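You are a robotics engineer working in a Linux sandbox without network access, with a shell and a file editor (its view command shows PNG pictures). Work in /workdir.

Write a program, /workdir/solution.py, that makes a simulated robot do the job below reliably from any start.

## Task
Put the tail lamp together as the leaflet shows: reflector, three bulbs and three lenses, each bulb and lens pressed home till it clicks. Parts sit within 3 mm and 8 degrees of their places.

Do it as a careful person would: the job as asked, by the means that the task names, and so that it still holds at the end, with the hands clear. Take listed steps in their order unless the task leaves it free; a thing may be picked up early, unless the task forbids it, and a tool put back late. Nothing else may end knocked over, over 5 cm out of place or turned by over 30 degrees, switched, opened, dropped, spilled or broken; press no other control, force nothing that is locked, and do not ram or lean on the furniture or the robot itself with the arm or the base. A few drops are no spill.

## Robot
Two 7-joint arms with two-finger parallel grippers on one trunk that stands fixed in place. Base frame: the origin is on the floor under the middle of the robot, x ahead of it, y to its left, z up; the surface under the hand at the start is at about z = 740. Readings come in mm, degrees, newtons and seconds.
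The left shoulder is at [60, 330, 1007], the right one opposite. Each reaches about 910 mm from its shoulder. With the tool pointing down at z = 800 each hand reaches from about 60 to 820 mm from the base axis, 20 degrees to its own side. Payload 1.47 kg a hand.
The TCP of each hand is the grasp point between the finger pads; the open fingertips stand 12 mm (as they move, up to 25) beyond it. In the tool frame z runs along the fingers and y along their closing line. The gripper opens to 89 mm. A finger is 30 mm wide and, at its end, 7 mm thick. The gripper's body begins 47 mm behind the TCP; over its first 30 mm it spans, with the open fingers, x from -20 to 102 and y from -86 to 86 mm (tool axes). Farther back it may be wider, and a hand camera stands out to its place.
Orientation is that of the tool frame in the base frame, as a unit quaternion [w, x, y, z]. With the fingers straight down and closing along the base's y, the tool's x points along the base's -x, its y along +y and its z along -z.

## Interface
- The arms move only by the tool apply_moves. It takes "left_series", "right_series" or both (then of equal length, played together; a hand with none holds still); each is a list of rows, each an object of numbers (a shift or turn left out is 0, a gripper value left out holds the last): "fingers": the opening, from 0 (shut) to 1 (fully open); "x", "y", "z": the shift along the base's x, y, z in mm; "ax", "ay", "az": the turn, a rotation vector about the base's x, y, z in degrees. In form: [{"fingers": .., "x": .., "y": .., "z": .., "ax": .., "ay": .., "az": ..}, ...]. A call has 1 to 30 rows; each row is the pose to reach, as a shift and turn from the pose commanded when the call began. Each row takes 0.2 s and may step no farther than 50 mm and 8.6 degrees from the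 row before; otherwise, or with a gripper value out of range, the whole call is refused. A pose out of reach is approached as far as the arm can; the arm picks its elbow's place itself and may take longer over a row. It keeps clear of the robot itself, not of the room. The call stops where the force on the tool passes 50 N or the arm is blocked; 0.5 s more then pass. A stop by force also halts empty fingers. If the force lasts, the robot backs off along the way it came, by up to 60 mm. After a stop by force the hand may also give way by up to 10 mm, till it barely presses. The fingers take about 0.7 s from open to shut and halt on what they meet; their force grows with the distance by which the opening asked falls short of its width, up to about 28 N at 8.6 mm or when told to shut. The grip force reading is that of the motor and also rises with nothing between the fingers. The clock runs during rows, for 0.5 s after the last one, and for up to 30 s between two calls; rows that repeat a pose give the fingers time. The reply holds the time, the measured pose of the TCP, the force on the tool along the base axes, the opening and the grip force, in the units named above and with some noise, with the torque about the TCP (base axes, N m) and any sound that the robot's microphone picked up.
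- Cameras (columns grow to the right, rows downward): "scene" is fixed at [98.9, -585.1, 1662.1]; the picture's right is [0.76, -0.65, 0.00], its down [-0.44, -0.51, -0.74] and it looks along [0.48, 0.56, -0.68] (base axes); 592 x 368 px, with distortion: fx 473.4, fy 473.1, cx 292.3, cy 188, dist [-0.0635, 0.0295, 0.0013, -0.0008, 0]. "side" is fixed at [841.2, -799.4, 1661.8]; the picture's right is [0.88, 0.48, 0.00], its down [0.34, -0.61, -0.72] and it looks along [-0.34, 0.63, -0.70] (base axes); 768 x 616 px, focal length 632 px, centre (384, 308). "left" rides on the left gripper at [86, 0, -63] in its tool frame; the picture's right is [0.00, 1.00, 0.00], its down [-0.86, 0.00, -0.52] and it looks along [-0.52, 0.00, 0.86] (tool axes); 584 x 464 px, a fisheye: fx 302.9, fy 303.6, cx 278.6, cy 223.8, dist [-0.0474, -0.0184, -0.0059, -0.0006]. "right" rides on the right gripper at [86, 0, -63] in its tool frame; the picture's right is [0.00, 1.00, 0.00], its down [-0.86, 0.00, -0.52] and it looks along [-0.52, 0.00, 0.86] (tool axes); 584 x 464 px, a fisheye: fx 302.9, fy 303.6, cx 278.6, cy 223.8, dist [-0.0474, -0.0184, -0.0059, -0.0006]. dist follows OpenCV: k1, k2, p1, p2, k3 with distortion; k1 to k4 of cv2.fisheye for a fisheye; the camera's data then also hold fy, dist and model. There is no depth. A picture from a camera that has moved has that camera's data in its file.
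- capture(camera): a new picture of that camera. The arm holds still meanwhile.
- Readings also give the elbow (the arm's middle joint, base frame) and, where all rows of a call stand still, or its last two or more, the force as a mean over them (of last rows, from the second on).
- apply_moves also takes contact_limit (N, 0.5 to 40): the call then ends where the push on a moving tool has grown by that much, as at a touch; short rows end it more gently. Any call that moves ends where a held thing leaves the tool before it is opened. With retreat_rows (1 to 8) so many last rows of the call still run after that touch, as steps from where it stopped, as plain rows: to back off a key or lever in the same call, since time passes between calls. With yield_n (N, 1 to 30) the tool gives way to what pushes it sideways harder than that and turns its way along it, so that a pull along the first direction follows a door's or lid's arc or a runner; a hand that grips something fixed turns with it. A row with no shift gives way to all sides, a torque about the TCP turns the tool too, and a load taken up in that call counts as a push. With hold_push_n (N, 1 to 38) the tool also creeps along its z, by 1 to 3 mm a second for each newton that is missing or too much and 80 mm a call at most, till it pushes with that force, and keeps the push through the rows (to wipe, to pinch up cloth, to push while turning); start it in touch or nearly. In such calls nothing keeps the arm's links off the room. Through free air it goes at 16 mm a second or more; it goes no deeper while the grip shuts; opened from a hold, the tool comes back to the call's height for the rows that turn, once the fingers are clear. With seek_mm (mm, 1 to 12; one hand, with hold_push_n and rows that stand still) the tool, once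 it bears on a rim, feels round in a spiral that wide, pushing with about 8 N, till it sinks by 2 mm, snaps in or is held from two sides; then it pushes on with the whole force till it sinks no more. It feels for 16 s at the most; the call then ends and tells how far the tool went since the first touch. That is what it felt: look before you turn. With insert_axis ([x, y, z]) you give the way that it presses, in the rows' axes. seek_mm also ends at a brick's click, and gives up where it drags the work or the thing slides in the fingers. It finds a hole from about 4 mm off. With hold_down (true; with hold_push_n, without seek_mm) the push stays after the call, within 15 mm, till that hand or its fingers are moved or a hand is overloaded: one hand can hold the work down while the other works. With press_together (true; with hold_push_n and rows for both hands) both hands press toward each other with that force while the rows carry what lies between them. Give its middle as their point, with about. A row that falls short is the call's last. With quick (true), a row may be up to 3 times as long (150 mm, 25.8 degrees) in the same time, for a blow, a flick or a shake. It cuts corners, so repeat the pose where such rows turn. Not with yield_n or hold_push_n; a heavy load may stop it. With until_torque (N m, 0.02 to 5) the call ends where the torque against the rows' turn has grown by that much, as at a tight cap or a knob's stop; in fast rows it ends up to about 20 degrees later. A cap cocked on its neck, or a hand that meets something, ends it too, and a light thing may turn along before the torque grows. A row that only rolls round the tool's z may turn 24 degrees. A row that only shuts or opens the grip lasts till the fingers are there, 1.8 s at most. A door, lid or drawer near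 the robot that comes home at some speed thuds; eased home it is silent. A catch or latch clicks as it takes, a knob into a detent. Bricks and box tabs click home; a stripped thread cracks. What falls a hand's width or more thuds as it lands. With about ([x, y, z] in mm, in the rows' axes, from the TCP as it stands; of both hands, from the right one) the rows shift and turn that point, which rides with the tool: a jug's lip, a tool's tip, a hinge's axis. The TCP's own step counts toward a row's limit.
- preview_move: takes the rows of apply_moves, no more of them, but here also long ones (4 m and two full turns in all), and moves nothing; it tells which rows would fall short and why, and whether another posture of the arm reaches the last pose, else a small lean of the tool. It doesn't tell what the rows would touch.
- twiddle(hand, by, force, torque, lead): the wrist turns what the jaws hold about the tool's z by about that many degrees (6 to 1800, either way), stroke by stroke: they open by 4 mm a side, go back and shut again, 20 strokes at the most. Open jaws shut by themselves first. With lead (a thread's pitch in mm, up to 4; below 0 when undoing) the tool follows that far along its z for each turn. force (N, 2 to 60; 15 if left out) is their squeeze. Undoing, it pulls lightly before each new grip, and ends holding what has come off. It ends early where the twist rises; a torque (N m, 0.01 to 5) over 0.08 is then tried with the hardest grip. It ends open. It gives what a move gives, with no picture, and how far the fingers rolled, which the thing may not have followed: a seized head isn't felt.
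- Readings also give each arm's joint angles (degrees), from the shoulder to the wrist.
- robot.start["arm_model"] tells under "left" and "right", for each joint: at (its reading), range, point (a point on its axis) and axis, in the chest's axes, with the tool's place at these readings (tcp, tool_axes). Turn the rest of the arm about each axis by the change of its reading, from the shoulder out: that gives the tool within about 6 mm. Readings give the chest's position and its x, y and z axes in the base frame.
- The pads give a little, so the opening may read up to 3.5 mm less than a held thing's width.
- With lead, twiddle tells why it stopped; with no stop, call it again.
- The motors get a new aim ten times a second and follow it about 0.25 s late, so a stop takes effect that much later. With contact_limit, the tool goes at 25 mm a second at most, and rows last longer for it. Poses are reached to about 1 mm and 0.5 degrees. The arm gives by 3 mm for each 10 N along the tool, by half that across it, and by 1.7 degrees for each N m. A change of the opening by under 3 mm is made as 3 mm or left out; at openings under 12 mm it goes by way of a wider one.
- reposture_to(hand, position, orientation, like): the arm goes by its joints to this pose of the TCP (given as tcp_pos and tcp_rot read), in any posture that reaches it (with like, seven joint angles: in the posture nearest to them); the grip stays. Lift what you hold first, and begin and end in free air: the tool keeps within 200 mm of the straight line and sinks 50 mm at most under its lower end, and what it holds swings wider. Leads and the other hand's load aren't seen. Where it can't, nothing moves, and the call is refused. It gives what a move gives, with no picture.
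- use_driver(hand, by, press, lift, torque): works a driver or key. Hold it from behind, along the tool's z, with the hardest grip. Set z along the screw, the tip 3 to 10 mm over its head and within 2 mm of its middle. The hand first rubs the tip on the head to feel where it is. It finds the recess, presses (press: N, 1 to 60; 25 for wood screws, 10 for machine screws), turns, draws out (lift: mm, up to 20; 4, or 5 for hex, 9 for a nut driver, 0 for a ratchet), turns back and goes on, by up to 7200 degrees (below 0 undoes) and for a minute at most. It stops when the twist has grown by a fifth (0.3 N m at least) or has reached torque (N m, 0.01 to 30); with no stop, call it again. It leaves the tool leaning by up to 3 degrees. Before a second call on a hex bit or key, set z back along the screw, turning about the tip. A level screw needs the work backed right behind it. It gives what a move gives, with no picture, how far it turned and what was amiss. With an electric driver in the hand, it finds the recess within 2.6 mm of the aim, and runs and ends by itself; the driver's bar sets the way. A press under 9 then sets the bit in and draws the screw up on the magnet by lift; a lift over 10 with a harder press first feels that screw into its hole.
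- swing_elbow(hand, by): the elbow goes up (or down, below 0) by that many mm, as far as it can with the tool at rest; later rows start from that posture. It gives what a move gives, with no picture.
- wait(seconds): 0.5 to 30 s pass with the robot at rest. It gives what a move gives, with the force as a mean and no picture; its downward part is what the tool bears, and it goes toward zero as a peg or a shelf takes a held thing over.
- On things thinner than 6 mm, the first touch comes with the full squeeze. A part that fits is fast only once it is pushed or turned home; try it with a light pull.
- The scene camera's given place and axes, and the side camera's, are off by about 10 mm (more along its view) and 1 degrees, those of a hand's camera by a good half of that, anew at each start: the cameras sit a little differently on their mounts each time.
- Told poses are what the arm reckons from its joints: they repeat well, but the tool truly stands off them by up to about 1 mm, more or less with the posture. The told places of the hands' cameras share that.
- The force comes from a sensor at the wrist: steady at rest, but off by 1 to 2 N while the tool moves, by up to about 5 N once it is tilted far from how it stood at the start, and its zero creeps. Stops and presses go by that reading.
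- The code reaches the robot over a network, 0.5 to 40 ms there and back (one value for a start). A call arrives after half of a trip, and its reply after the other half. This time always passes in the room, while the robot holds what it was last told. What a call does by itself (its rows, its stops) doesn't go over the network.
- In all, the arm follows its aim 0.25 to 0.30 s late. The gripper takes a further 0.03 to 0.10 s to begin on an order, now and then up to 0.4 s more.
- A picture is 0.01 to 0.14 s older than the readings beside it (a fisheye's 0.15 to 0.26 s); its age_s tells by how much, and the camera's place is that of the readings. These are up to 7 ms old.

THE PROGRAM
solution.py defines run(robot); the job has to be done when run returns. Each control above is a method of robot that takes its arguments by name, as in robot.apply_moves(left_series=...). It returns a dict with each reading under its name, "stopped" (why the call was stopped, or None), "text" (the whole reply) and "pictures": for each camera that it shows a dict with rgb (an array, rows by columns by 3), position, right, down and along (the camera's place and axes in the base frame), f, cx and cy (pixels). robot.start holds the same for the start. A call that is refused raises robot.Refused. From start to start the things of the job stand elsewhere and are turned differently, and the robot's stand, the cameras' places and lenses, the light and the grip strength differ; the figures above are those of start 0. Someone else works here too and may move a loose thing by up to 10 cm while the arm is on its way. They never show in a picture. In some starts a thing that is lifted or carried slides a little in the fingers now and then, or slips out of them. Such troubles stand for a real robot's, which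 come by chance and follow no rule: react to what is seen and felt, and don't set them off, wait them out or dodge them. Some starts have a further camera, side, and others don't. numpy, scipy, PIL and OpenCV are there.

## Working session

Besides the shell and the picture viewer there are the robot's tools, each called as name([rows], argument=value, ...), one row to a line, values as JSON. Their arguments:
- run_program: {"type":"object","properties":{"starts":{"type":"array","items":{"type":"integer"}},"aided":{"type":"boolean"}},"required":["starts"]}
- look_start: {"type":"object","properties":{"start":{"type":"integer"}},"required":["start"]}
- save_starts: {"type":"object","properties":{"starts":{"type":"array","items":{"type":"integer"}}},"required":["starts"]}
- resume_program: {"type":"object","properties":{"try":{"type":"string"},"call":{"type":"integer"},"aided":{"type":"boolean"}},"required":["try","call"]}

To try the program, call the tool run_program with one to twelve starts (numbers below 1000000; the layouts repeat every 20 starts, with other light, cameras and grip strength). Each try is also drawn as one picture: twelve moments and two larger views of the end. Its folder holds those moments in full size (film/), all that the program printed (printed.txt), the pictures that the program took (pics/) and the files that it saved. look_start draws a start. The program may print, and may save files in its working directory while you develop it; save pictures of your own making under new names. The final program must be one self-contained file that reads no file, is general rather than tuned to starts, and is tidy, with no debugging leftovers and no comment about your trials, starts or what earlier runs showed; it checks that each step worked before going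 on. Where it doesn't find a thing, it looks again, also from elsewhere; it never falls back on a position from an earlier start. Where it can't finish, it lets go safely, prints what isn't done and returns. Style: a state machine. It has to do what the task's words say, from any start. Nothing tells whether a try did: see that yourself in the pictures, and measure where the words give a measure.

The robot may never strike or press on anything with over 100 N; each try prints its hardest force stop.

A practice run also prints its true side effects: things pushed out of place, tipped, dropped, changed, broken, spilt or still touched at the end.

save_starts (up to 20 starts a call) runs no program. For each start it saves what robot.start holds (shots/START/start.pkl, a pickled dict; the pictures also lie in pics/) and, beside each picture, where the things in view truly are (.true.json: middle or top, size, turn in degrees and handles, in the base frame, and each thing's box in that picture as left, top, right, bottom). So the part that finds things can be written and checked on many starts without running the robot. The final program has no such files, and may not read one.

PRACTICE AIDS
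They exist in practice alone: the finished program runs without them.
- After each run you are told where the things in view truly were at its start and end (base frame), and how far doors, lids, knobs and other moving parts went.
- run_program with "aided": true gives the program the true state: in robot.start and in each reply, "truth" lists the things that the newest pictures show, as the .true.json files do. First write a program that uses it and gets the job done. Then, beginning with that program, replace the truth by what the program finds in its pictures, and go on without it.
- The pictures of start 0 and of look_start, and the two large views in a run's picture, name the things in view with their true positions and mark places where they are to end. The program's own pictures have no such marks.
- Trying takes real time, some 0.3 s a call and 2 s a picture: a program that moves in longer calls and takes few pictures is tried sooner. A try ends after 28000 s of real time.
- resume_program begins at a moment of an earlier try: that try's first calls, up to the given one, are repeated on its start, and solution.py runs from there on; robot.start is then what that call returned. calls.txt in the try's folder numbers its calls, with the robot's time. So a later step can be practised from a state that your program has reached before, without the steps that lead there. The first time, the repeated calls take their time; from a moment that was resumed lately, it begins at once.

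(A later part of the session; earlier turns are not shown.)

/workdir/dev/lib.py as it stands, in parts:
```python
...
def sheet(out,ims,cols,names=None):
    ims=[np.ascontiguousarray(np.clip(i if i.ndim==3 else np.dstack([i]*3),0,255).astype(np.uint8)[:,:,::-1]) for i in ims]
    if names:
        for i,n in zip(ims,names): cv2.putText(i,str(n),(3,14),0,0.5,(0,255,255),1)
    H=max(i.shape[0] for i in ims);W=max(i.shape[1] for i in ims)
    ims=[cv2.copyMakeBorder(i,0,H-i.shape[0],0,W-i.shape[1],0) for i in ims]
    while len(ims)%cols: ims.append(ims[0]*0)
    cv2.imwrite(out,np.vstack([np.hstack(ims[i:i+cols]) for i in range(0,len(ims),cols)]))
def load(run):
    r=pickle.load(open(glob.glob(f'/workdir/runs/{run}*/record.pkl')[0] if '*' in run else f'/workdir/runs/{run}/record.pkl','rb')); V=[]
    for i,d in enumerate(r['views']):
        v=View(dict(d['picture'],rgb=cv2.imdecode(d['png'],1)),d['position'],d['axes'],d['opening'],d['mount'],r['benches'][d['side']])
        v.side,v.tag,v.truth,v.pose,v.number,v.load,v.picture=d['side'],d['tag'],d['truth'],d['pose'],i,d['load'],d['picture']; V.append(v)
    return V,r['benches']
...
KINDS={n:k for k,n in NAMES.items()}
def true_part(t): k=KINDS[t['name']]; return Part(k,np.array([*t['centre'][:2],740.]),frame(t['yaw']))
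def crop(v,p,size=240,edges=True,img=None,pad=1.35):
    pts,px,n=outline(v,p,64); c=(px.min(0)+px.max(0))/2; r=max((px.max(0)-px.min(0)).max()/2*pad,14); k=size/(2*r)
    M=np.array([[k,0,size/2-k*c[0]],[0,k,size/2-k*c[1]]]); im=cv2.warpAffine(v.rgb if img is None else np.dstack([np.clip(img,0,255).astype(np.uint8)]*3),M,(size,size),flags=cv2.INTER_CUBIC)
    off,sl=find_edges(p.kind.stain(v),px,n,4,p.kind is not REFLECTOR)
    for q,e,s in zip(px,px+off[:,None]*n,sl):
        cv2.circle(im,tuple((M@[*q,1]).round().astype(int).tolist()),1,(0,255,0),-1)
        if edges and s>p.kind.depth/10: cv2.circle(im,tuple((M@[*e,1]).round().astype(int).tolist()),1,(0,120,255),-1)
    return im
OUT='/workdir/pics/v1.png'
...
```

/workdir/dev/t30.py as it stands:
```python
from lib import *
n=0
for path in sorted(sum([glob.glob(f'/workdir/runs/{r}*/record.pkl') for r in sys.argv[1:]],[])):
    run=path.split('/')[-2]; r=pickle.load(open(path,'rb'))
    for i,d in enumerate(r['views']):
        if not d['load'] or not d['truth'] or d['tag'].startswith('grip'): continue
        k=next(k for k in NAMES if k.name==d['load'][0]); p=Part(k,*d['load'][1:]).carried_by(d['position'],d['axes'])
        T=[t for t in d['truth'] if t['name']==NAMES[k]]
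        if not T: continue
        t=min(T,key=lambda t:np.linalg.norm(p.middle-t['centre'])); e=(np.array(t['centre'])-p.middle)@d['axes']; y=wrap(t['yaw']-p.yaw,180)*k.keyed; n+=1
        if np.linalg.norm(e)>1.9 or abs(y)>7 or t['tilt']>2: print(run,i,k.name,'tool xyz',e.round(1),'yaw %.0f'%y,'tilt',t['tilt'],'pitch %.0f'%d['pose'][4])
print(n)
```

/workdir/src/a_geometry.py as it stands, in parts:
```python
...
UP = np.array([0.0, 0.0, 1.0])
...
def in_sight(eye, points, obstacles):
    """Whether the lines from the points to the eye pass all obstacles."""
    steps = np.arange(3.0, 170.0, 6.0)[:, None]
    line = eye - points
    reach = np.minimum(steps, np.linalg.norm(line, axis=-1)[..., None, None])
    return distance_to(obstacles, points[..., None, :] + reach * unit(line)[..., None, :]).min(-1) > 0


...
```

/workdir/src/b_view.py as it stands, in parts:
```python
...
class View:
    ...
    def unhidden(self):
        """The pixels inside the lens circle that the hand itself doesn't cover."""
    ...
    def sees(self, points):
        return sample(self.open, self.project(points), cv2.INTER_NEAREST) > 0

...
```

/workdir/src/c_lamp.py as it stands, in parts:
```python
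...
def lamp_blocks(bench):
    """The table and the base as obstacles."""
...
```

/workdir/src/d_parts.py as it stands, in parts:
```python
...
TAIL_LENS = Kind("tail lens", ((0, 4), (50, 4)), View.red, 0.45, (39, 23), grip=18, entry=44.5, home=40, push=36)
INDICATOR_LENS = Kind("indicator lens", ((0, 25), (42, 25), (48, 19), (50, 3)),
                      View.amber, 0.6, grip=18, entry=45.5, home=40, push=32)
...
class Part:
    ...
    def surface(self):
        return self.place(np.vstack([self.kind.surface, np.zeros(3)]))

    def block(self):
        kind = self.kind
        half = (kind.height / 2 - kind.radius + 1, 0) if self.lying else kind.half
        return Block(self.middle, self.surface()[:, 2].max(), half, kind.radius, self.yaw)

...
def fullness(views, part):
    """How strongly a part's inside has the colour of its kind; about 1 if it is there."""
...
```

run_program(starts=[6,7,13,15,21,22,23,24,28,31,36,37], aided=true)

```text
start 6: the program ran to its end; ended at 528 s after 366 calls; force stops 0; side effects: none; picture: runs/019_start6/film.png
truly, at the start (base frame, mm): reflector bowl middle [592.0, 116.0, 748.0], turned -53.0 degrees; stop lamp bulb middle [660.0, -197.0, 758.0], turned 62.0 degrees; tail lamp lens middle [707.0, 308.0, 765.0], turned 59.0 degrees; indicator bulb middle [548.0, -16.0, 755.0], turned -109.0 degrees; indicator bulb middle [659.0, -153.0, 755.0], turned 20.0 degrees; indicator lens middle [730.0, -168.0, 765.0], turned 10.0 degrees; indicator lens middle [767.0, -45.0, 765.0], turned -28.0 degrees; bulb holder middle [585.0, -120.0, 748.0], turned -90.0 degrees
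truly, at the end (base frame, mm): reflector bowl middle [690.0, 49.0, 794.0], turned -35.0 degrees; stop lamp bulb middle [690.0, 50.0, 806.0], turned 90.0 degrees; tail lamp lens middle [690.0, 50.0, 805.0], turned 90.0 degrees; indicator bulb middle [690.0, 150.0, 803.0], turned -90.0 degrees; indicator bulb middle [690.0, -50.0, 803.0], turned 89.0 degrees; indicator lens middle [690.0, -50.0, 805.0], turned 11.0 degrees; indicator lens middle [690.0, 150.0, 805.0], turned 32.0 degrees; bright drive sprocket middle [720.0, -515.0, 757.0], turned -90.0 degrees; sprocket board middle [720.0, -515.0, 747.0], turned -90.0 degrees; bulb holder middle [585.0, -120.0, 748.0], turned -90.0 degrees; door middle [51.0, 572.0, 999.0], turned to 0.0 degrees (shut 0.0, open 100.0)
truly, parts that move: door turns from 0 (shut) to 100 (open) degrees: 0 at the start, 0 to 0 on the way, 0 at the end
calls 366 views 65 real 761

start 7: the program ran to its end; ended at 514 s after 363 calls; force stops 0; side effects: none; picture: runs/019_start7/film.png
truly, at the start (base frame, mm): reflector bowl middle [710.0, 292.0, 748.0], turned 18.0 degrees; stop lamp bulb middle [600.0, -285.0, 758.0], turned 5.0 degrees; tail lamp lens middle [607.0, 276.0, 765.0], turned -134.0 degrees; indicator bulb middle [586.0, -54.0, 755.0], turned -150.0 degrees; indicator bulb middle [633.0, -70.0, 755.0], turned -138.0 degrees; indicator lens middle [841.0, -273.0, 765.0], turned 44.0 degrees; indicator lens middle [607.0, 13.0, 765.0], turned 61.0 degrees; bulb holder middle [585.0, -170.0, 748.0], turned -90.0 degrees
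truly, at the end (base frame, mm): reflector bowl middle [690.0, 0.0, 794.0], turned 18.0 degrees; stop lamp bulb middle [690.0, 0.0, 806.0], turned 91.0 degrees; tail lamp lens middle [690.0, 0.0, 805.0], turned -90.0 degrees; indicator bulb middle [690.0, 100.0, 803.0], turned -87.0 degrees; indicator bulb middle [690.0, -100.0, 803.0], turned 88.0 degrees; indicator lens middle [690.0, 100.0, 805.0], turned 44.0 degrees; indicator lens middle [690.0, -100.0, 805.0], turned 61.0 degrees; bulb holder middle [585.0, -170.0, 748.0], turned -90.0 degrees; bright drive sprocket middle [720.0, -565.0, 757.0], turned -90.0 degrees; sprocket board middle [720.0, -565.0, 747.0], turned -90.0 degrees; door middle [51.0, 522.0, 999.0], turned to 0.0 degrees (shut 0.0, open 100.0)
truly, parts that move: door turns from 0 (shut) to 100 (open) degrees: 0 at the start, 0 to 0 on the way, 0 at the end
calls 363 views 65 real 747

start 13: the program ran to its end; ended at 469 s after 343 calls; force stops 0; side effects: none; picture: runs/019_start13/film.png
truly, at the start (base frame, mm): reflector bowl middle [410.0, 648.0, 748.0], turned 112.0 degrees; stop lamp bulb middle [562.0, 527.0, 758.0], turned -38.0 degrees; tail lamp lens middle [374.0, 450.0, 765.0], turned 121.0 degrees; indicator bulb middle [450.0, 358.0, 755.0], turned -89.0 degrees; indicator bulb middle [656.0, 167.0, 755.0], turned -135.0 degrees; indicator lens middle [655.0, 459.0, 765.0], turned -42.0 degrees; indicator lens middle [751.0, 293.0, 765.0], turned 27.0 degrees; bulb holder middle [569.0, 258.0, 748.0], turned -45.0 degrees
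truly, at the end (base frame, mm): reflector bowl middle [524.0, 453.0, 794.0], turned 83.0 degrees; stop lamp bulb middle [523.0, 453.0, 806.0], turned -44.0 degrees; tail lamp lens middle [523.0, 453.0, 805.0], turned 135.0 degrees; indicator bulb middle [452.0, 523.0, 803.0], turned -47.0 degrees; indicator bulb middle [594.0, 382.0, 803.0], turned -45.0 degrees; indicator lens middle [452.0, 523.0, 805.0], turned -42.0 degrees; indicator lens middle [594.0, 382.0, 805.0], turned 27.0 degrees; bulb holder middle [569.0, 258.0, 748.0], turned -45.0 degrees; lamp leaflet middle [734.0, 596.0, 873.0], turned -47.0 degrees
calls 343 views 59 real 706

start 15: the program ran to its end; ended at 518 s after 381 calls; force stops 0; side effects: none; picture: runs/019_start15/film.png
truly, at the start (base frame, mm): reflector bowl middle [576.0, 300.0, 748.0], turned -1.0 degrees; stop lamp bulb middle [766.0, -26.0, 758.0], turned -64.0 degrees; tail lamp lens middle [591.0, 90.0, 765.0], turned -84.0 degrees; indicator bulb middle [523.0, -290.0, 755.0], turned 162.0 degrees; indicator bulb middle [540.0, -36.0, 755.0], turned -100.0 degrees; indicator lens middle [744.0, -167.0, 765.0], turned 24.0 degrees; indicator lens middle [759.0, -261.0, 765.0], turned -40.0 degrees; bulb holder middle [585.0, -170.0, 748.0], turned -90.0 degrees
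truly, at the end (base frame, mm): reflector bowl middle [690.0, -1.0, 794.0], turned 0.0 degrees; stop lamp bulb middle [690.0, 0.0, 806.0], turned -89.0 degrees; tail lamp lens middle [690.0, 0.0, 805.0], turned -90.0 degrees; indicator bulb middle [690.0, -100.0, 803.0], turned 92.0 degrees; indicator bulb middle [690.0, 100.0, 803.0], turned -93.0 degrees; indicator lens middle [690.0, -100.0, 805.0], turned 25.0 degrees; indicator lens middle [690.0, 100.0, 805.0], turned 35.0 degrees; bulb holder middle [585.0, -170.0, 748.0], turned -90.0 degrees; bright drive sprocket middle [720.0, -565.0, 757.0], turned -90.0 degrees; sprocket board middle [720.0, -565.0, 747.0], turned -90.0 degrees; door middle [51.0, 522.0, 999.0], turned to 0.0 degrees (shut 0.0, open 100.0)
truly, parts that move: door turns from 0 (shut) to 100 (open) degrees: 0 at the start, 0 to 0 on the way, 0 at the end
calls 381 views 64 real 740

start 21: the program ran to its end; ended at 529 s after 373 calls; force stops 0; side effects: none; picture: runs/019_start21/film.png
truly, at the start (base frame, mm): reflector bowl middle [587.0, 57.0, 748.0], turned -99.0 degrees; stop lamp bulb middle [675.0, -155.0, 758.0], turned 92.0 degrees; tail lamp lens middle [611.0, 248.0, 765.0], turned 153.0 degrees; indicator bulb middle [769.0, 42.0, 755.0], turned -30.0 degrees; indicator bulb middle [745.0, -148.0, 755.0], turned 140.0 degrees; indicator lens middle [686.0, -218.0, 765.0], turned -108.0 degrees; indicator lens middle [567.0, 141.0, 765.0], turned -65.0 degrees
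truly, at the end (base frame, mm): reflector bowl middle [690.0, 50.0, 794.0], turned -129.0 degrees; stop lamp bulb middle [690.0, 50.0, 806.0], turned 90.0 degrees; tail lamp lens middle [690.0, 50.0, 805.0], turned 90.0 degrees; indicator bulb middle [690.0, 150.0, 803.0], turned -90.0 degrees; indicator bulb middle [690.0, -50.0, 803.0], turned 90.0 degrees; indicator lens middle [690.0, -50.0, 805.0], turned -108.0 degrees; indicator lens middle [690.0, 150.0, 805.0], turned -65.0 degrees; bright drive sprocket middle [720.0, -515.0, 757.0], turned -90.0 degrees; sprocket board middle [720.0, -515.0, 747.0], turned -90.0 degrees; bulb holder middle [585.0, -120.0, 748.0], turned -90.0 degrees; door middle [51.0, 572.0, 999.0], turned to 0.0 degrees (shut 0.0, open 100.0)
truly, parts that move: door turns from 0 (shut) to 100 (open) degrees: 0 at the start, 0 to 0 on the way, 0 at the end
calls 373 views 65 real 758

start 22: the program ran to its end; ended at 604 s after 406 calls; force stops 0; side effects: none; picture: runs/019_start22/film.png
truly, at the start (base frame, mm): reflector bowl middle [711.0, 257.0, 748.0], turned 87.0 degrees; stop lamp bulb middle [773.0, -60.0, 758.0], turned 178.0 degrees; tail lamp lens middle [636.0, 360.0, 765.0], turned -69.0 degrees; indicator bulb middle [640.0, -138.0, 755.0], turned -159.0 degrees; indicator bulb middle [538.0, -145.0, 755.0], turned -156.0 degrees; indicator lens middle [752.0, -176.0, 765.0], turned -48.0 degrees; indicator lens middle [567.0, 133.0, 765.0], turned -126.0 degrees; bulb holder middle [585.0, -120.0, 748.0], turned -90.0 degrees
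truly, at the end (base frame, mm): reflector bowl middle [691.0, 50.0, 794.0], turned 86.0 degrees; stop lamp bulb middle [690.0, 50.0, 806.0], turned -91.0 degrees; tail lamp lens middle [690.0, 50.0, 805.0], turned -90.0 degrees; indicator bulb middle [690.0, -50.0, 803.0], turned -90.0 degrees; indicator bulb middle [690.0, 150.0, 803.0], turned -86.0 degrees; indicator lens middle [690.0, -50.0, 805.0], turned -44.0 degrees; indicator lens middle [690.0, 150.0, 805.0], turned -126.0 degrees; bright drive sprocket middle [720.0, -515.0, 757.0], turned -90.0 degrees; sprocket board middle [720.0, -515.0, 747.0], turned -90.0 degrees; bulb holder middle [585.0, -120.0, 748.0], turned -90.0 degrees; door middle [51.0, 572.0, 999.0], turned to 0.0 degrees (shut 0.0, open 100.0)
truly, parts that move: door turns from 0 (shut) to 100 (open) degrees: 0 at the start, 0 to 0 on the way, 0 at the end
reach: the reflector is no longer where it was
calls 406 views 76 real 854

start 23: the program ran to its end; ended at 495 s after 374 calls; force stops 0; side effects: none; picture: runs/019_start23/film.png
truly, at the start (base frame, mm): reflector bowl middle [339.0, 554.0, 748.0], turned -17.0 degrees; stop lamp bulb middle [435.0, 427.0, 758.0], turned 50.0 degrees; tail lamp lens middle [248.0, 710.0, 765.0], turned -28.0 degrees; indicator bulb middle [662.0, 453.0, 755.0], turned 82.0 degrees; indicator bulb middle [406.0, 394.0, 755.0], turned 152.0 degrees; indicator lens middle [815.0, 434.0, 765.0], turned 133.0 degrees; indicator lens middle [671.0, 305.0, 765.0], turned -84.0 degrees; bulb holder middle [569.0, 258.0, 748.0], turned -45.0 degrees; lamp leaflet middle [654.0, 707.0, 873.0], turned -37.0 degrees
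truly, at the end (base frame, mm): reflector bowl middle [523.0, 453.0, 794.0], turned -47.0 degrees; stop lamp bulb middle [523.0, 453.0, 806.0], turned 133.0 degrees; tail lamp lens middle [523.0, 453.0, 805.0], turned -45.0 degrees; indicator bulb middle [594.0, 382.0, 803.0], turned 134.0 degrees; indicator bulb middle [452.0, 523.0, 803.0], turned 137.0 degrees; indicator lens middle [452.0, 523.0, 805.0], turned 103.0 degrees; indicator lens middle [594.0, 382.0, 805.0], turned -84.0 degrees; lamp leaflet middle [654.0, 707.0, 873.0], turned -37.0 degrees; bulb holder middle [569.0, 258.0, 748.0], turned -45.0 degrees
calls 374 views 59 real 721

start 24: the program ran to its end; ended at 555 s after 388 calls; force stops 0; side effects: none; picture: runs/019_start24/film.png
truly, at the start (base frame, mm): reflector bowl middle [734.0, 260.0, 748.0], turned 88.0 degrees; stop lamp bulb middle [611.0, -21.0, 758.0], turned -151.0 degrees; tail lamp lens middle [584.0, 142.0, 765.0], turned -106.0 degrees; indicator bulb middle [541.0, 28.0, 755.0], turned 117.0 degrees; indicator bulb middle [533.0, -100.0, 755.0], turned 177.0 degrees; indicator lens middle [693.0, -208.0, 765.0], turned 126.0 degrees; indicator lens middle [662.0, -312.0, 765.0], turned 144.0 degrees
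truly, at the end (base frame, mm): reflector bowl middle [690.0, -1.0, 794.0], turned 103.0 degrees; stop lamp bulb middle [690.0, 0.0, 806.0], turned -92.0 degrees; tail lamp lens middle [690.0, 0.0, 805.0], turned -90.0 degrees; indicator bulb middle [690.0, 100.0, 803.0], turned 89.0 degrees; indicator bulb middle [690.0, -100.0, 803.0], turned 93.0 degrees; indicator lens middle [690.0, 100.0, 805.0], turned 111.0 degrees; indicator lens middle [690.0, -100.0, 805.0], turned 144.0 degrees; bulb holder middle [585.0, -170.0, 748.0], turned -90.0 degrees; bright drive sprocket middle [720.0, -565.0, 757.0], turned -90.0 degrees; sprocket board middle [720.0, -565.0, 747.0], turned -90.0 degrees; door middle [51.0, 522.0, 999.0], turned to 0.0 degrees (shut 0.0, open 100.0)
truly, parts that move: door turns from 0 (shut) to 100 (open) degrees: 0 at the start, 0 to 0 on the way, 0 at the end
calls 388 views 65 real 792

start 28: the program ran to its end; ended at 627 s after 429 calls; force stops 0; side effects: none; picture: runs/019_start28/film.png
truly, at the start (base frame, mm): reflector bowl middle [771.0, 274.0, 748.0], turned 161.0 degrees; stop lamp bulb middle [594.0, 65.0, 758.0], turned 132.0 degrees; tail lamp lens middle [664.0, 276.0, 765.0], turned 135.0 degrees; indicator bulb middle [764.0, -91.0, 755.0], turned -124.0 degrees; indicator bulb middle [750.0, -239.0, 755.0], turned 3.0 degrees; indicator lens middle [602.0, -263.0, 765.0], turned -15.0 degrees; indicator lens middle [721.0, -176.0, 765.0], turned 8.0 degrees; bulb holder middle [585.0, -120.0, 748.0], turned -90.0 degrees
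truly, at the end (base frame, mm): reflector bowl middle [690.0, 50.0, 794.0], turned 164.0 degrees; stop lamp bulb middle [690.0, 50.0, 806.0], turned 88.0 degrees; tail lamp lens middle [690.0, 50.0, 805.0], turned 90.0 degrees; indicator bulb middle [690.0, 150.0, 803.0], turned -89.0 degrees; indicator bulb middle [690.0, -50.0, 803.0], turned 90.0 degrees; indicator lens middle [690.0, 150.0, 805.0], turned -33.0 degrees; indicator lens middle [690.0, -50.0, 805.0], turned 5.0 degrees; bright drive sprocket middle [720.0, -515.0, 757.0], turned -90.0 degrees; sprocket board middle [720.0, -515.0, 747.0], turned -90.0 degrees; bulb holder middle [585.0, -120.0, 748.0], turned -90.0 degrees; door middle [51.0, 572.0, 999.0], turned to 0.0 degrees (shut 0.0, open 100.0)
truly, parts that move: door turns from 0 (shut) to 100 (open) degrees: 0 at the start, 0 to 0 on the way, 0 at the end
reach: the reflector is no longer where it was
calls 429 views 76 real 876

start 31: the program ran to its end; ended at 513 s after 356 calls; force stops 0; side effects: none; picture: runs/019_start31/film.png
truly, at the start (base frame, mm): reflector bowl middle [601.0, 270.0, 748.0], turned 99.0 degrees; stop lamp bulb middle [566.0, 102.0, 758.0], turned 139.0 degrees; tail lamp lens middle [706.0, 259.0, 765.0], turned -109.0 degrees; indicator bulb middle [591.0, -241.0, 755.0], turned -94.0 degrees; indicator bulb middle [590.0, 58.0, 755.0], turned -159.0 degrees; indicator lens middle [689.0, -160.0, 765.0], turned -18.0 degrees; indicator lens middle [778.0, 80.0, 765.0], turned 79.0 degrees; bright drive sprocket middle [720.0, -515.0, 757.0], turned -90.0 degrees
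truly, at the end (base frame, mm): reflector bowl middle [691.0, 49.0, 794.0], turned 99.0 degrees; stop lamp bulb middle [690.0, 50.0, 806.0], turned 90.0 degrees; tail lamp lens middle [690.0, 50.0, 805.0], turned -90.0 degrees; indicator bulb middle [690.0, -50.0, 803.0], turned -91.0 degrees; indicator bulb middle [690.0, 150.0, 803.0], turned -89.0 degrees; indicator lens middle [690.0, -50.0, 805.0], turned -18.0 degrees; indicator lens middle [690.0, 150.0, 805.0], turned 79.0 degrees; bright drive sprocket middle [720.0, -515.0, 757.0], turned -90.0 degrees; sprocket board middle [720.0, -515.0, 747.0], turned -90.0 degrees; bulb holder middle [585.0, -120.0, 748.0], turned -90.0 degrees; door middle [51.0, 572.0, 999.0], turned to 0.0 degrees (shut 0.0, open 100.0)
truly, parts that move: door turns from 0 (shut) to 100 (open) degrees: 0 at the start, 0 to 0 on the way, 0 at the end
calls 356 views 65 real 783

start 36: the program ran to its end; ended at 625 s after 421 calls; force stops 0; side effects: none; picture: runs/019_start36/film.png
truly, at the start (base frame, mm): reflector bowl middle [588.0, 250.0, 748.0], turned -56.0 degrees; stop lamp bulb middle [662.0, -117.0, 758.0], turned 7.0 degrees; tail lamp lens middle [693.0, 282.0, 765.0], turned 51.0 degrees; indicator bulb middle [587.0, 95.0, 755.0], turned -99.0 degrees; indicator bulb middle [711.0, -99.0, 755.0], turned -33.0 degrees; indicator lens middle [726.0, -156.0, 765.0], turned 71.0 degrees; indicator lens middle [762.0, 34.0, 765.0], turned 75.0 degrees
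truly, at the end (base frame, mm): reflector bowl middle [690.0, 49.0, 794.0], turned -57.0 degrees; stop lamp bulb middle [690.0, 50.0, 806.0], turned 88.0 degrees; tail lamp lens middle [690.0, 50.0, 805.0], turned 90.0 degrees; indicator bulb middle [690.0, 150.0, 803.0], turned -91.0 degrees; indicator bulb middle [690.0, -50.0, 803.0], turned -90.0 degrees; indicator lens middle [690.0, -50.0, 805.0], turned 71.0 degrees; indicator lens middle [690.0, 150.0, 805.0], turned 75.0 degrees; bright drive sprocket middle [720.0, -515.0, 757.0], turned -90.0 degrees; sprocket board middle [720.0, -515.0, 747.0], turned -90.0 degrees; bulb holder middle [585.0, -120.0, 748.0], turned -90.0 degrees; door middle [51.0, 572.0, 999.0], turned to 0.0 degrees (shut 0.0, open 100.0)
truly, parts that move: door turns from 0 (shut) to 100 (open) degrees: 0 at the start, 0 to 0 on the way, 0 at the end
inspect: the indicator lens is no longer where it was
calls 421 views 78 real 856

start 37: the program ran to its end; ended at 537 s after 380 calls; force stops 0; side effects: none; picture: runs/019_start37/film.png
truly, at the start (base frame, mm): reflector bowl middle [578.0, 335.0, 748.0], turned -59.0 degrees; stop lamp bulb middle [653.0, -241.0, 758.0], turned -125.0 degrees; tail lamp lens middle [590.0, 115.0, 765.0], turned 61.0 degrees; indicator bulb middle [546.0, 243.0, 755.0], turned -49.0 degrees; indicator bulb middle [553.0, 14.0, 755.0], turned -115.0 degrees; indicator lens middle [722.0, -157.0, 765.0], turned -104.0 degrees; indicator lens middle [780.0, 6.0, 765.0], turned 136.0 degrees; bulb holder middle [585.0, -120.0, 748.0], turned -90.0 degrees
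truly, at the end (base frame, mm): reflector bowl middle [691.0, 50.0, 794.0], turned -58.0 degrees; stop lamp bulb middle [690.0, 50.0, 806.0], turned -92.0 degrees; tail lamp lens middle [690.0, 50.0, 805.0], turned 90.0 degrees; indicator bulb middle [690.0, 150.0, 803.0], turned -89.0 degrees; indicator bulb middle [690.0, -50.0, 803.0], turned -87.0 degrees; indicator lens middle [690.0, -50.0, 805.0], turned -104.0 degrees; indicator lens middle [690.0, 150.0, 805.0], turned 135.0 degrees; bright drive sprocket middle [720.0, -515.0, 757.0], turned -90.0 degrees; sprocket board middle [720.0, -515.0, 747.0], turned -90.0 degrees; bulb holder middle [585.0, -120.0, 748.0], turned -90.0 degrees; door middle [51.0, 572.0, 999.0], turned to 0.0 degrees (shut 0.0, open 100.0)
truly, parts that move: door turns from 0 (shut) to 100 (open) degrees: 0 at the start, 0 to 0 on the way, 0 at the end
calls 380 views 65 real 791
```

```bash
cd /workdir/dev; cat t23.py; python3 t23.py 019_start22 019_start28 019_start36 2>&1 | cut -c1-220 | head -40; python3 t30.py 019; for r in ../runs/019_*; do echo -n "$(basename $r): "; grep -c "# touch" $r/log.txt | tr '\n' ' '; grep "# pressed" $r/log.txt | sed 's/.*\] \(.*\) \[.*/\1/' | tr '\n' ' '; grep "# check" $r/log.txt | awk '{print $NF}' | tr '\n' ' '; grep "# plan" $r/log.txt | grep -c False; done
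```

```text
from lib import *
# changes of the truth through a run
for run in sys.argv[1:]:
    V,B=load(run); known=[]
    for v in V:
        for t in v.truth or []:
            if t['name'] not in KINDS: continue
            key=(t['name'],tuple(t['centre']),t['tilt'])
            if not any(k[0]==key[0] and np.linalg.norm(np.subtract(k[1],key[1]))<3 and abs(k[2]-key[2])<4 for k in known):
                known.append(key)
                if v.number>18 and not v.load and not 'check' in v.tag: print(run,v.number,v.tag[:22],v.position,t['name'],t['centre'],t['yaw'],t['tilt'])
019_start22 20 sight/aim_grasp/reach/ [710.6 258.7 785.5] reflector bowl [774.0, 219.0, 748.0] 87.0 0
019_start28 20 sight/aim_grasp/reach/ [770.8 274.  787.4] reflector bowl [751.0, 226.0, 748.0] 164.0 0
019_start21 58 indicator lens tool xyz [ 1.7 -0.  -1.1] yaw -0 tilt 0 pitch 0
019_start22 50 indicator bulb tool xyz [-1.  -0.2  2.2] yaw 0 tilt 1 pitch -5
019_start22 64 tail lens tool xyz [ 2.   0.3 -1.3] yaw -0 tilt 0 pitch -5
019_start28 74 indicator lens tool xyz [-3.7  0.1 -0.3] yaw -0 tilt 4 pitch -30
019_start6 48 indicator bulb tool xyz [ 1.1  0.4 -2. ] yaw -1 tilt 0 pitch -5
019_start6 58 indicator lens tool xyz [ 1.5  1.  -1.7] yaw 0 tilt 1 pitch -5
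019_start6 63 indicator lens tool xyz [ 1.3  0.  -2.1] yaw -0 tilt 0 pitch -25
72
019_start13: 9 0.0 -0.1 0.1 -0.19 -0.2 -0.3 0.3 0.94 0.86 0.97 0.86 0.97 0.64 0.78 0
019_start15: 7 0.1 -0.24 0.0 0.1 -0.19 -0.19 -0.05 1.0 0.78 0.88 0.95 0.97 0.78 0.78 0
019_start21: 9 0.2 -0.27 -0.09 -0.09 -0.1 -0.5 0.01 1.0 0.75 0.8 0.91 1.0 0.89 0.81 0
019_start22: 7 0.2 0.44 1.42 -0.22 -0.1 -0.1 0.11 1.0 0.8 0.97 0.91 0.98 0.83 0.72 0
019_start23: 12 -0.1 0.0 0.1 -0.3 -0.1 0.01 -1.31 1.0 0.91 0.88 0.86 0.97 0.67 0.81 0
019_start24: 9 0.2 0.03 -0.49 0.01 0.0 -0.29 -2.53 1.0 0.94 0.89 0.98 0.94 0.83 0.83 0
019_start28: 11 0.0 0.01 -0.09 -0.04 -0.19 0.11 1.08 1.0 0.92 0.91 0.89 0.95 0.83 0.78 0
019_start31: 7 -0.0 -0.09 -0.39 0.01 -0.6 0.11 -0.27 0.98 0.89 0.98 0.89 1.0 0.78 0.77 0
019_start36: 7 0.2 -0.37 -0.3 -0.4 -0.09 -0.19 -0.04 1.0 0.98 0.8 1.0 0.97 0.92 0.81 0
019_start37: 9 0.3 -0.07 0.21 0.02 0.01 -0.19 -0.29 1.0 0.88 0.95 0.86 1.0 0.88 0.84 0
019_start6: 7 -0.8 -0.43 -0.3 -0.09 0.0 0.1 -0.15 1.0 0.94 0.8 0.97 1.0 0.97 0.91 0
019_start7: 7 0.2 0.02 -0.4 0.23 -0.19 -0.0 -0.05 0.92 0.92 0.84 0.92 0.81 0.7 0.8 0
```

```bash
cd /workdir/runs && grep -n "#\|>>" 019_start36/log.txt | sed -n '/recover/{x;p;x;p};h' | head; grep -B12 -A14 ">> recover" 019_start36/log.txt | cut -c1-260 | grep -v "^[0-9]* capture" | head -40; for s in 23 24 28 13 21 37; do echo == $s; grep "# plan\|# touch\|# leaned\|# pressed\|slide\|# twist\|# inspected" 019_start$s/log.txt | cut -c4-130 | awk '/plan/{printf "\n%s %s %s %s", $3,$4,$5,""} /inspected/{printf "\n   yawerr %s",$NF} /before slide/{b=$0; sub(/.*slide/,"",b)} /after slide/{a=$0; sub(/.*slide/,"",a); if(a!=b) printf " SLID %s>%s", b,a} /touch/{s=$0; sub(/.*touch/,"",s); sub(/\[.*/,"",s); printf " T%s",s} /leaned/{printf " L%s",$3} /twist/{printf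 " w%s",$4} /pressed/{s=$0; sub(/.*pressed/,"",s); printf " P%s",s}'; echo; done
```

```text
302:   # sight indicator bulb [-0.43  0.32  0.35] 0.0 1.0
308:>> recover 226
   # sight indicator bulb [-0.72 -0.64  0.35] 0.0 0.94
217 328.0 travel/inspect r [ 633.6 -120.5  853.1] F [-0.2  0.   0.6] M [-0.04  0.   -0.02] w 88.7 j [ 13  26   2 107  43  38  89] 
218 332.4 swing_to/travel/inspect r [ 644.2 -142.6  852.6] F [-0.5  0.3  0.6] M [-0.03 -0.01 -0.01] w 88.7 j [ 19  25   3 111 -46  31 -97] 
219 333.8 travel/inspect r [ 643.8 -142.6  792.3] F [-0.3  0.1  0.7] M [0.   0.02 0.  ] w 88.7 j [ 23  32  -2 110 -52  25 -90] 
220 334.8 view/sight/inspect r [ 643.7 -142.6  792.4] F [-0.2  0.2  0.6] M [ 0.    0.03 -0.01] w 88.7 j [ 23  32  -2 110 -52  25 -90] 
   # sight indicator bulb [-0.43  0.32  0.35] 0.0 1.0
222 336.1 travel/inspect r [ 643.8 -143.1  832.3] F [-0.5  0.2  0.7] M [0. 0. 0.] w 88.7 j [ 21  27   0 111 -48  29 -95] 
223 338.0 swing_to/travel/inspect r [ 671.9 -163.1  832.5] F [-0.4  0.2  0.6] M [-0.04 -0.01 -0.02] w 88.7 j [  14   30    2  107  -14   25 -152] 
224 339.2 travel/inspect r [ 671.2 -163.   793.7] F [-0.5  0.3  0.8] M [-0.05 -0.02 -0.02] w 88.7 j [  15   34    1  107  -16   21 -150] 
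225 340.2 view/sight/inspect r [ 671.2 -163.   794. ] F [-0.5  0.3  0.7] M [-0.05 -0.02 -0.02] w 88.7 j [  15   34    1  107  -16   21 -150] 
>> recover 226
227 341.8 rise/recover r [ 670.9 -163.2  869.8] F [-0.3  0.3  0.6] M [-0.05 -0.01 -0.02] w 88.7 j [  12   26    4  106  -14   30 -153] 
228 342.6 open_to/recover r [ 671.  -163.2  869.8] F [-0.3  0.3  0.7] M [-0.05 -0.01 -0.02] w 88.7 j [  12   26    4  106  -14   30 -153] 
>> survey 228
229 344.4 swing_to/travel/park/use/survey r [ 389.2 -412.7  950.3] F [-0.5  0.   0.8] M [-0.01 -0.05  0.  ] w 88.7 j [ -12  -25   -2  144   -1   61 -144] 
230 351.5 swing_to/travel/look_round/survey l [669.9 290.3 928.3] F [ 0.   0.6 -0.1] M [-0.07  0.    0.  ] w 88.4 j [   3   24    3   95  -10   55 -133] 
231 352.6 view/look_round/survey l [669.7 290.  928.3] F [0.1 0.7 0. ] M [-0.09  0.02  0.  ] w 88.4 j [   3   24    3   95  -10   55 -133] 
233 357.2 swing_to/travel/look_round/survey l [646.5 298.3 930.4] F [0.  0.6 0.2] M [-0.06  0.   -0.03] w 88.4 j [  7  12  -4 116  -1  32   4] 
234 358.2 view/look_round/survey l [646.5 298.4 930.1] F [0.  0.6 0. ] M [-0.06  0.   -0.03] w 88.4 j [  7  12  -4 116  -1  32   4] 
236 361.7 swing_to/travel/look_round/survey l [678.7 321.9 912.6] F [0.3 1.  0.1] M [-0.14  0.04 -0.01] w 88.4 j [ 2 32 -1 82  1 66 96] 
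237 362.7 view/look_round/survey l [678.7 322.1 912.7] F [0.3 0.8 0.2] M [-0.12  0.05  0.  ] w 88.4 j [ 2 32 -1 82  1 66 96] 
239 368.7 swing_to/travel/look_round/survey l [666.7  45.3 928.9] F [-0.1  0.8  0.3] M [-0.11 -0.01 -0.02] w 88.4 j [  25   36    3   76   -9   61 -137] 
== 23

reflector left [339.07  T (0, 0) 0.0  P reflector 0 [-1.4 -0.3  4. ] -0.1 [ 0.74 -0.27 -0.1 ]
   yawerr 2.08
stop bulb left  T (0, 0) 1.7  P stop bulb 1 [-2.3 -0.7 14.9] 0.0 [0.44 0.17 0.  ]
   yawerr 1.08
indicator bulb left  T (0, 0) 1.0  P indicator bulb 1 [-1.5 -0.6 15.8] 0.1 [ 0.13 -0.4   0.1 ]
   yawerr -5.92
indicator bulb left  SLID  [452.01 522.   809.04]> [452.11 522.   809.04] T (0, 0) 7.0  L6.9 w7.2 w7.5 w7.6 w7.9 w7.7 w7.4 w7.1 w6.9 w5.5 w4.6 w4.5 w4.5 T (1.5, 0) 8.7  L8.7 T (-1.5, 0) 8.6  L6.9 w7.1 w7.4 w7.7 w7.9 w7.7 w7.5 w7.2 w6.8 w6.5 w3.8 P indicator bulb 1 [-1.3 -0.5 15. ] -0.3 [ 0.03  0.01 -0.3 ]
tail lens left  T (0, 0) 5.0  L1.3 P tail lens 1 [-1.6  0.8 19.1] -0.1 [-0.04  0.38 -0.1 ]
indicator lens left  SLID  [594.17 381.34 831.54]> [594.07 381.34 831.54] T (0, 0) 1.2  P indicator lens 1 [-0.5 -0.1 19.2] 0.01 [0.75 0.56 0.01]
indicator lens left  SLID  [451.82 522.6  832.04]> [449.85 524.73 830.63] T (0, 0) 4.79  L4.7 T (1.5, 0) 4.69  L4.7 T (-1.5, 0) 4.61  L4.52 T (0, 1.5) 2.8  L2.61 P indicator lens 1 [ 1.  -0.5 18.6] -1.31 [-1.49  2.55 -1.31]
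== 24

reflector left [734.27  T (0, 0) 0.2  P reflector 0 [-0.6  0.3  3.1] 0.2 [0.23 0.03 0.2 ]
   yawerr 4.01
stop bulb left  SLID  [690.37   0.35 816.53]> [690.37   0.25 816.43] T (0, 0) 7.5  L7.5 w3.0 P stop bulb 1 [-0.7  0.1 14.7] 0.03 [0.3  0.02 0.03]
   yawerr -5.99
indicator bulb right  T (0, 0) 7.0  L7.0 w7.2 w7.5 w7.8 w8.0 w7.9 w7.6 w7.3 w6.7 w3.7 P indicator bulb 1 [-0.5 -0.4 18. ] -0.49 [ 0.5  -0.43 -0.49]
   yawerr 1.01
indicator bulb left  T (0, 0) 1.4  P indicator bulb 1 [-1.4  0.6 15.9] 0.01 [ 0.26 -0.61  0.01]
tail lens left  SLID  [689.58  -0.49 838.24]> [689.78  -0.29 838.34] T (0, 0) 1.3  P tail lens 1 [ 3.1 -1.9 18. ] 0.0 [0.49 0.1  0.  ]
indicator lens right  SLID  [ 690.32 -100.36  831.87]> [ 690.26 -100.42  831.87] T (0, 0) 1.2  P indicator lens 1 [-0.3 -0.4 18.6] -0.29 [ 0.19  0.8  -0.29]
indicator lens right  SLID  [690.19  99.74 832.97]> [688.88  97.89 830.67] T (0, 0) 3.51  L3.6 T (1.5, 0) 3.61  L3.51 T (-1.5, 0) 3.01  L2.61 P indicator lens 1 [ 0.4  0.  17.4] -2.53 [-1.39 -2.2  -2.53]
== 28

reflector left [770.65 
reflector left [751.44  T (0, 0) 9.5  L0.0 P reflector 0 [-0.8 -0.3  5.1] 0.0 [ 0.67 -0.85  0.  ]
   yawerr 2.11
stop bulb left  SLID  [689.83  49.86 815.95]> [689.83  49.86 816.05] T (0, 0) 1.3  P stop bulb 1 [-0.9  0.4 16. ] 0.01 [0.4  0.04 0.01]
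   yawerr -0.89
indicator bulb right  SLID  [690.75 -50.14 809.13]> [690.55 -49.94 809.03] T (0, 0) 1.2  P indicator bulb 1 [-1.  -0.1 15.2] -0.09 [ 0.29  0.33 -0.09]
   yawerr -1.89
indicator bulb right  T (0, 0) 1.29  P indicator bulb 1 [-1.5 -0.9 15.5] -0.04 [ 0.81  0.51 -0.04]
tail lens left  SLID  [689.63  49.79 837.95]> [689.63  49.79 837.85] T (0, 0) 1.3  P tail lens 1 [-1.3  0.1 22.6] -0.19 [ 0.5  -0.63 -0.19]
indicator lens right  SLID  [690.14 -50.34 832.74]> [690.06 -50.33 832.64] T (0, 0) 4.0  L4.0 T (1.5, 0) 5.4  L5.3 T (-1.5, 0) 1.6  P indicator lens 1 [ 0.7  0.3 18.1] 0.11 [-0.33  0.09  0.11]
indicator lens left  SLID  [690.29 149.96 832.64]> [688.83 153.62 832.63] T (0, 0) 6.79  L3.49 T (1.5, 0) 8.69  L8.39 T (-1.5, 0) 5.69  L3.29 P indicator lens 1 [ 1.  -0.3 17. ] 1.08 [0.44 0.14 1.08]
== 13

reflector left [410.45  T (0, 0) 0.0  P reflector 0 [-2.  -0.5  4.2] 0.0 [0.4  0.26 0.  ]
   yawerr 0.2
stop bulb left  T (0, 0) 6.6  L0.8 P stop bulb 1 [-1.8 -0.3 15.9] -0.1 [-0.06  0.08 -0.1 ]
   yawerr 2.2
indicator bulb left  T (0, 0) 1.3  P indicator bulb 1 [-3.3 -1.  16.1] 0.1 [0.03 0.28 0.1 ]
   yawerr 0.2
indicator bulb left  T (0, 0) 6.4  L0.9 P indicator bulb 1 [-1.9 -0.5 16.5] -0.19 [-0.14 -0.15 -0.19]
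tail lens left  SLID  [524.73 453.99 838.53]> [524.73 453.89 838.53] T (0, 0) 3.5  L1.0 P tail lens 1 [-3.3 -0.6 23.2] -0.2 [ 0.4  -0.67 -0.2 ]
indicator lens left  SLID  [453.56 523.92 832.93]> [453.56 524.02 833.03] T (0, 0) 1.5  P indicator lens 1 [-2.  -0.7 19.5] -0.3 [ 0.85  0.36 -0.3 ]
indicator lens left  SLID  [595.15 382.86 832.23]> [595.15 382.86 832.13] T (0, 0) 4.5  L4.4 T (1.5, 0) 5.0  L4.3 T (-1.5, 0) 4.8  L1.7 P indicator lens 1 [-2.3  0.2 20.3] 0.3 [-0.44 -0.46  0.3 ]
== 21

reflector left [587.33  T (0, 0) 0.2  P reflector 0 [-0.6  0.2  3.3] 0.2 [-0.12 -0.56  0.2 ]
   yawerr -0.32
stop bulb right  T (0, 0) 1.2  P stop bulb 1 [-2.  -1.6 16.5] -0.27 [ 0.44  0.25 -0.27]
   yawerr -0.32
indicator bulb right  SLID  [689.1  -49.74 809.09]> [689.2  -49.64 809.29] T (0, 0) 1.1  P indicator bulb 1 [-0.6 -0.4 15.1] -0.09 [ 0.7   0.17 -0.09]
   yawerr -1.32
indicator bulb left  SLID  [690.17 149.6  809.59]> [690.17 149.6  809.39] T (0, 0) 6.6  L0.9 P indicator bulb 1 [-0.2 -0.6 14.8] -0.09 [-0.46  0.11 -0.09]
tail lens left  T (0, 0) 1.5  P tail lens 1 [-0.1 -0.3 19.6] -0.1 [ 0.42  0.17 -0.1 ]
indicator lens left  T (0, 0) 3.8  L3.5 T (1.5, 0) 4.7  L4.5 T (-1.5, 0) 2.4  P indicator lens 1 [-0.4 -0.9 19.1] -0.5 [-0.61 -0.76 -0.5 ]
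indicator lens right  T (0, 0) 3.5  L1.3 P indicator lens 1 [-0.3 -0.6 17.9] 0.01 [-0.16  0.05  0.01]
== 37

reflector left [577.65  T (0, 0) 9.6  L0.3 P reflector 0 [-2.5  1.3  4.5] 0.3 [ 0.08 -0.    0.3 ]
   yawerr 0.89
stop bulb right  T (0, 0) 5.41  L1.2 P stop bulb 1 [-0.9 -0.8 15.1] -0.07 [ 0.29 -0.11 -0.07]
   yawerr -1.11
indicator bulb left  SLID  [690.28 149.12 810.7 ]> [690.28 149.22 810.7 ] T (0, 0) 1.4  P indicator bulb 1 [ 0.3  0.3 15.4] 0.21 [0.2  0.   0.21]
   yawerr -3.11
indicator bulb right  SLID  [689.25 -50.26 810.74]> [689.25 -50.26 810.64] T (0, 0) 8.8  L1.21 P indicator bulb 1 [-1.6 -0.7 14.6] 0.02 [1.07 0.6  0.02]
tail lens left  T (0, 0) 4.5  L1.4 P tail lens 1 [-0.2  0.4 22. ] 0.01 [0.21 0.57 0.01]
indicator lens right  SLID  [689.44 -49.77 833.14]> [689.44 -49.77 833.04] T (0, 0) 1.1  P indicator lens 1 [ 0.1  0.  17.4] -0.19 [ 0.76  0.48 -0.19]
indicator lens left  SLID  [690.13 149.14 833.2 ]> [690.21 149.13 833.4 ] T (0, 0) 4.5  L4.5 T (1.5, 0) 5.7  L5.7 T (-1.5, 0) 1.2  P indicator lens 1 [-1.3  1.3 18.2] -0.29 [-1.61  0.29 -0.29]
```

```bash
cd /workdir/dev && cat > t35.py <<'E'
from lib import *
# is_missing on all sight views, with the true lens places
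ims=[]; F=[]
for path in sorted(sum([glob.glob(f'/workdir/runs/{r}*/record.pkl') for r in sys.argv[1:]],[])):
    run=path.split('/')[-2]; V,B=load(run); T={}
    for v in V:
        T={**T,**{(t['name'],tuple(np.round(np.array(t['centre'][:2])/8))):t for t in v.truth or [] if t['name'] in KINDS and t['centre'][2]<770}}
        if 'sight' not in v.tag: continue
        parts=[true_part(t) for t in v.truth if t['name'] in KINDS and t['centre'][2]<770]
        v.open=v.unhidden()
        for p in parts:
            if p.kind not in (TAIL_LENS,INDICATOR_LENS): continue
            ob=lamp_blocks(v.bench)+[q.block() for q in parts if q is not p]
            points=p.surface()[::5]; shown=v.sees(points)&in_sight(v.eye,points+2*UP,ob)
            if np.linalg.norm(p.middle-v.eye)<300 and shown.mean()>0.7:
                f=fullness([v],p); F.append(f)
                if f<0.4: print(run,v.number,p.kind.name,round(f,2),shown.mean()); ims.append(crop(v,p,300,False,pad=2))
print(len(F),np.percentile(F,[0,1,5,50]))
if ims: sheet(OUT,ims[:10],5)
E
python3 t35.py 018 019
```

```text
019_start36 44 indicator lens 0.1 0.7307692307692307
298 [0.1  0.71 0.86 1.12]
```

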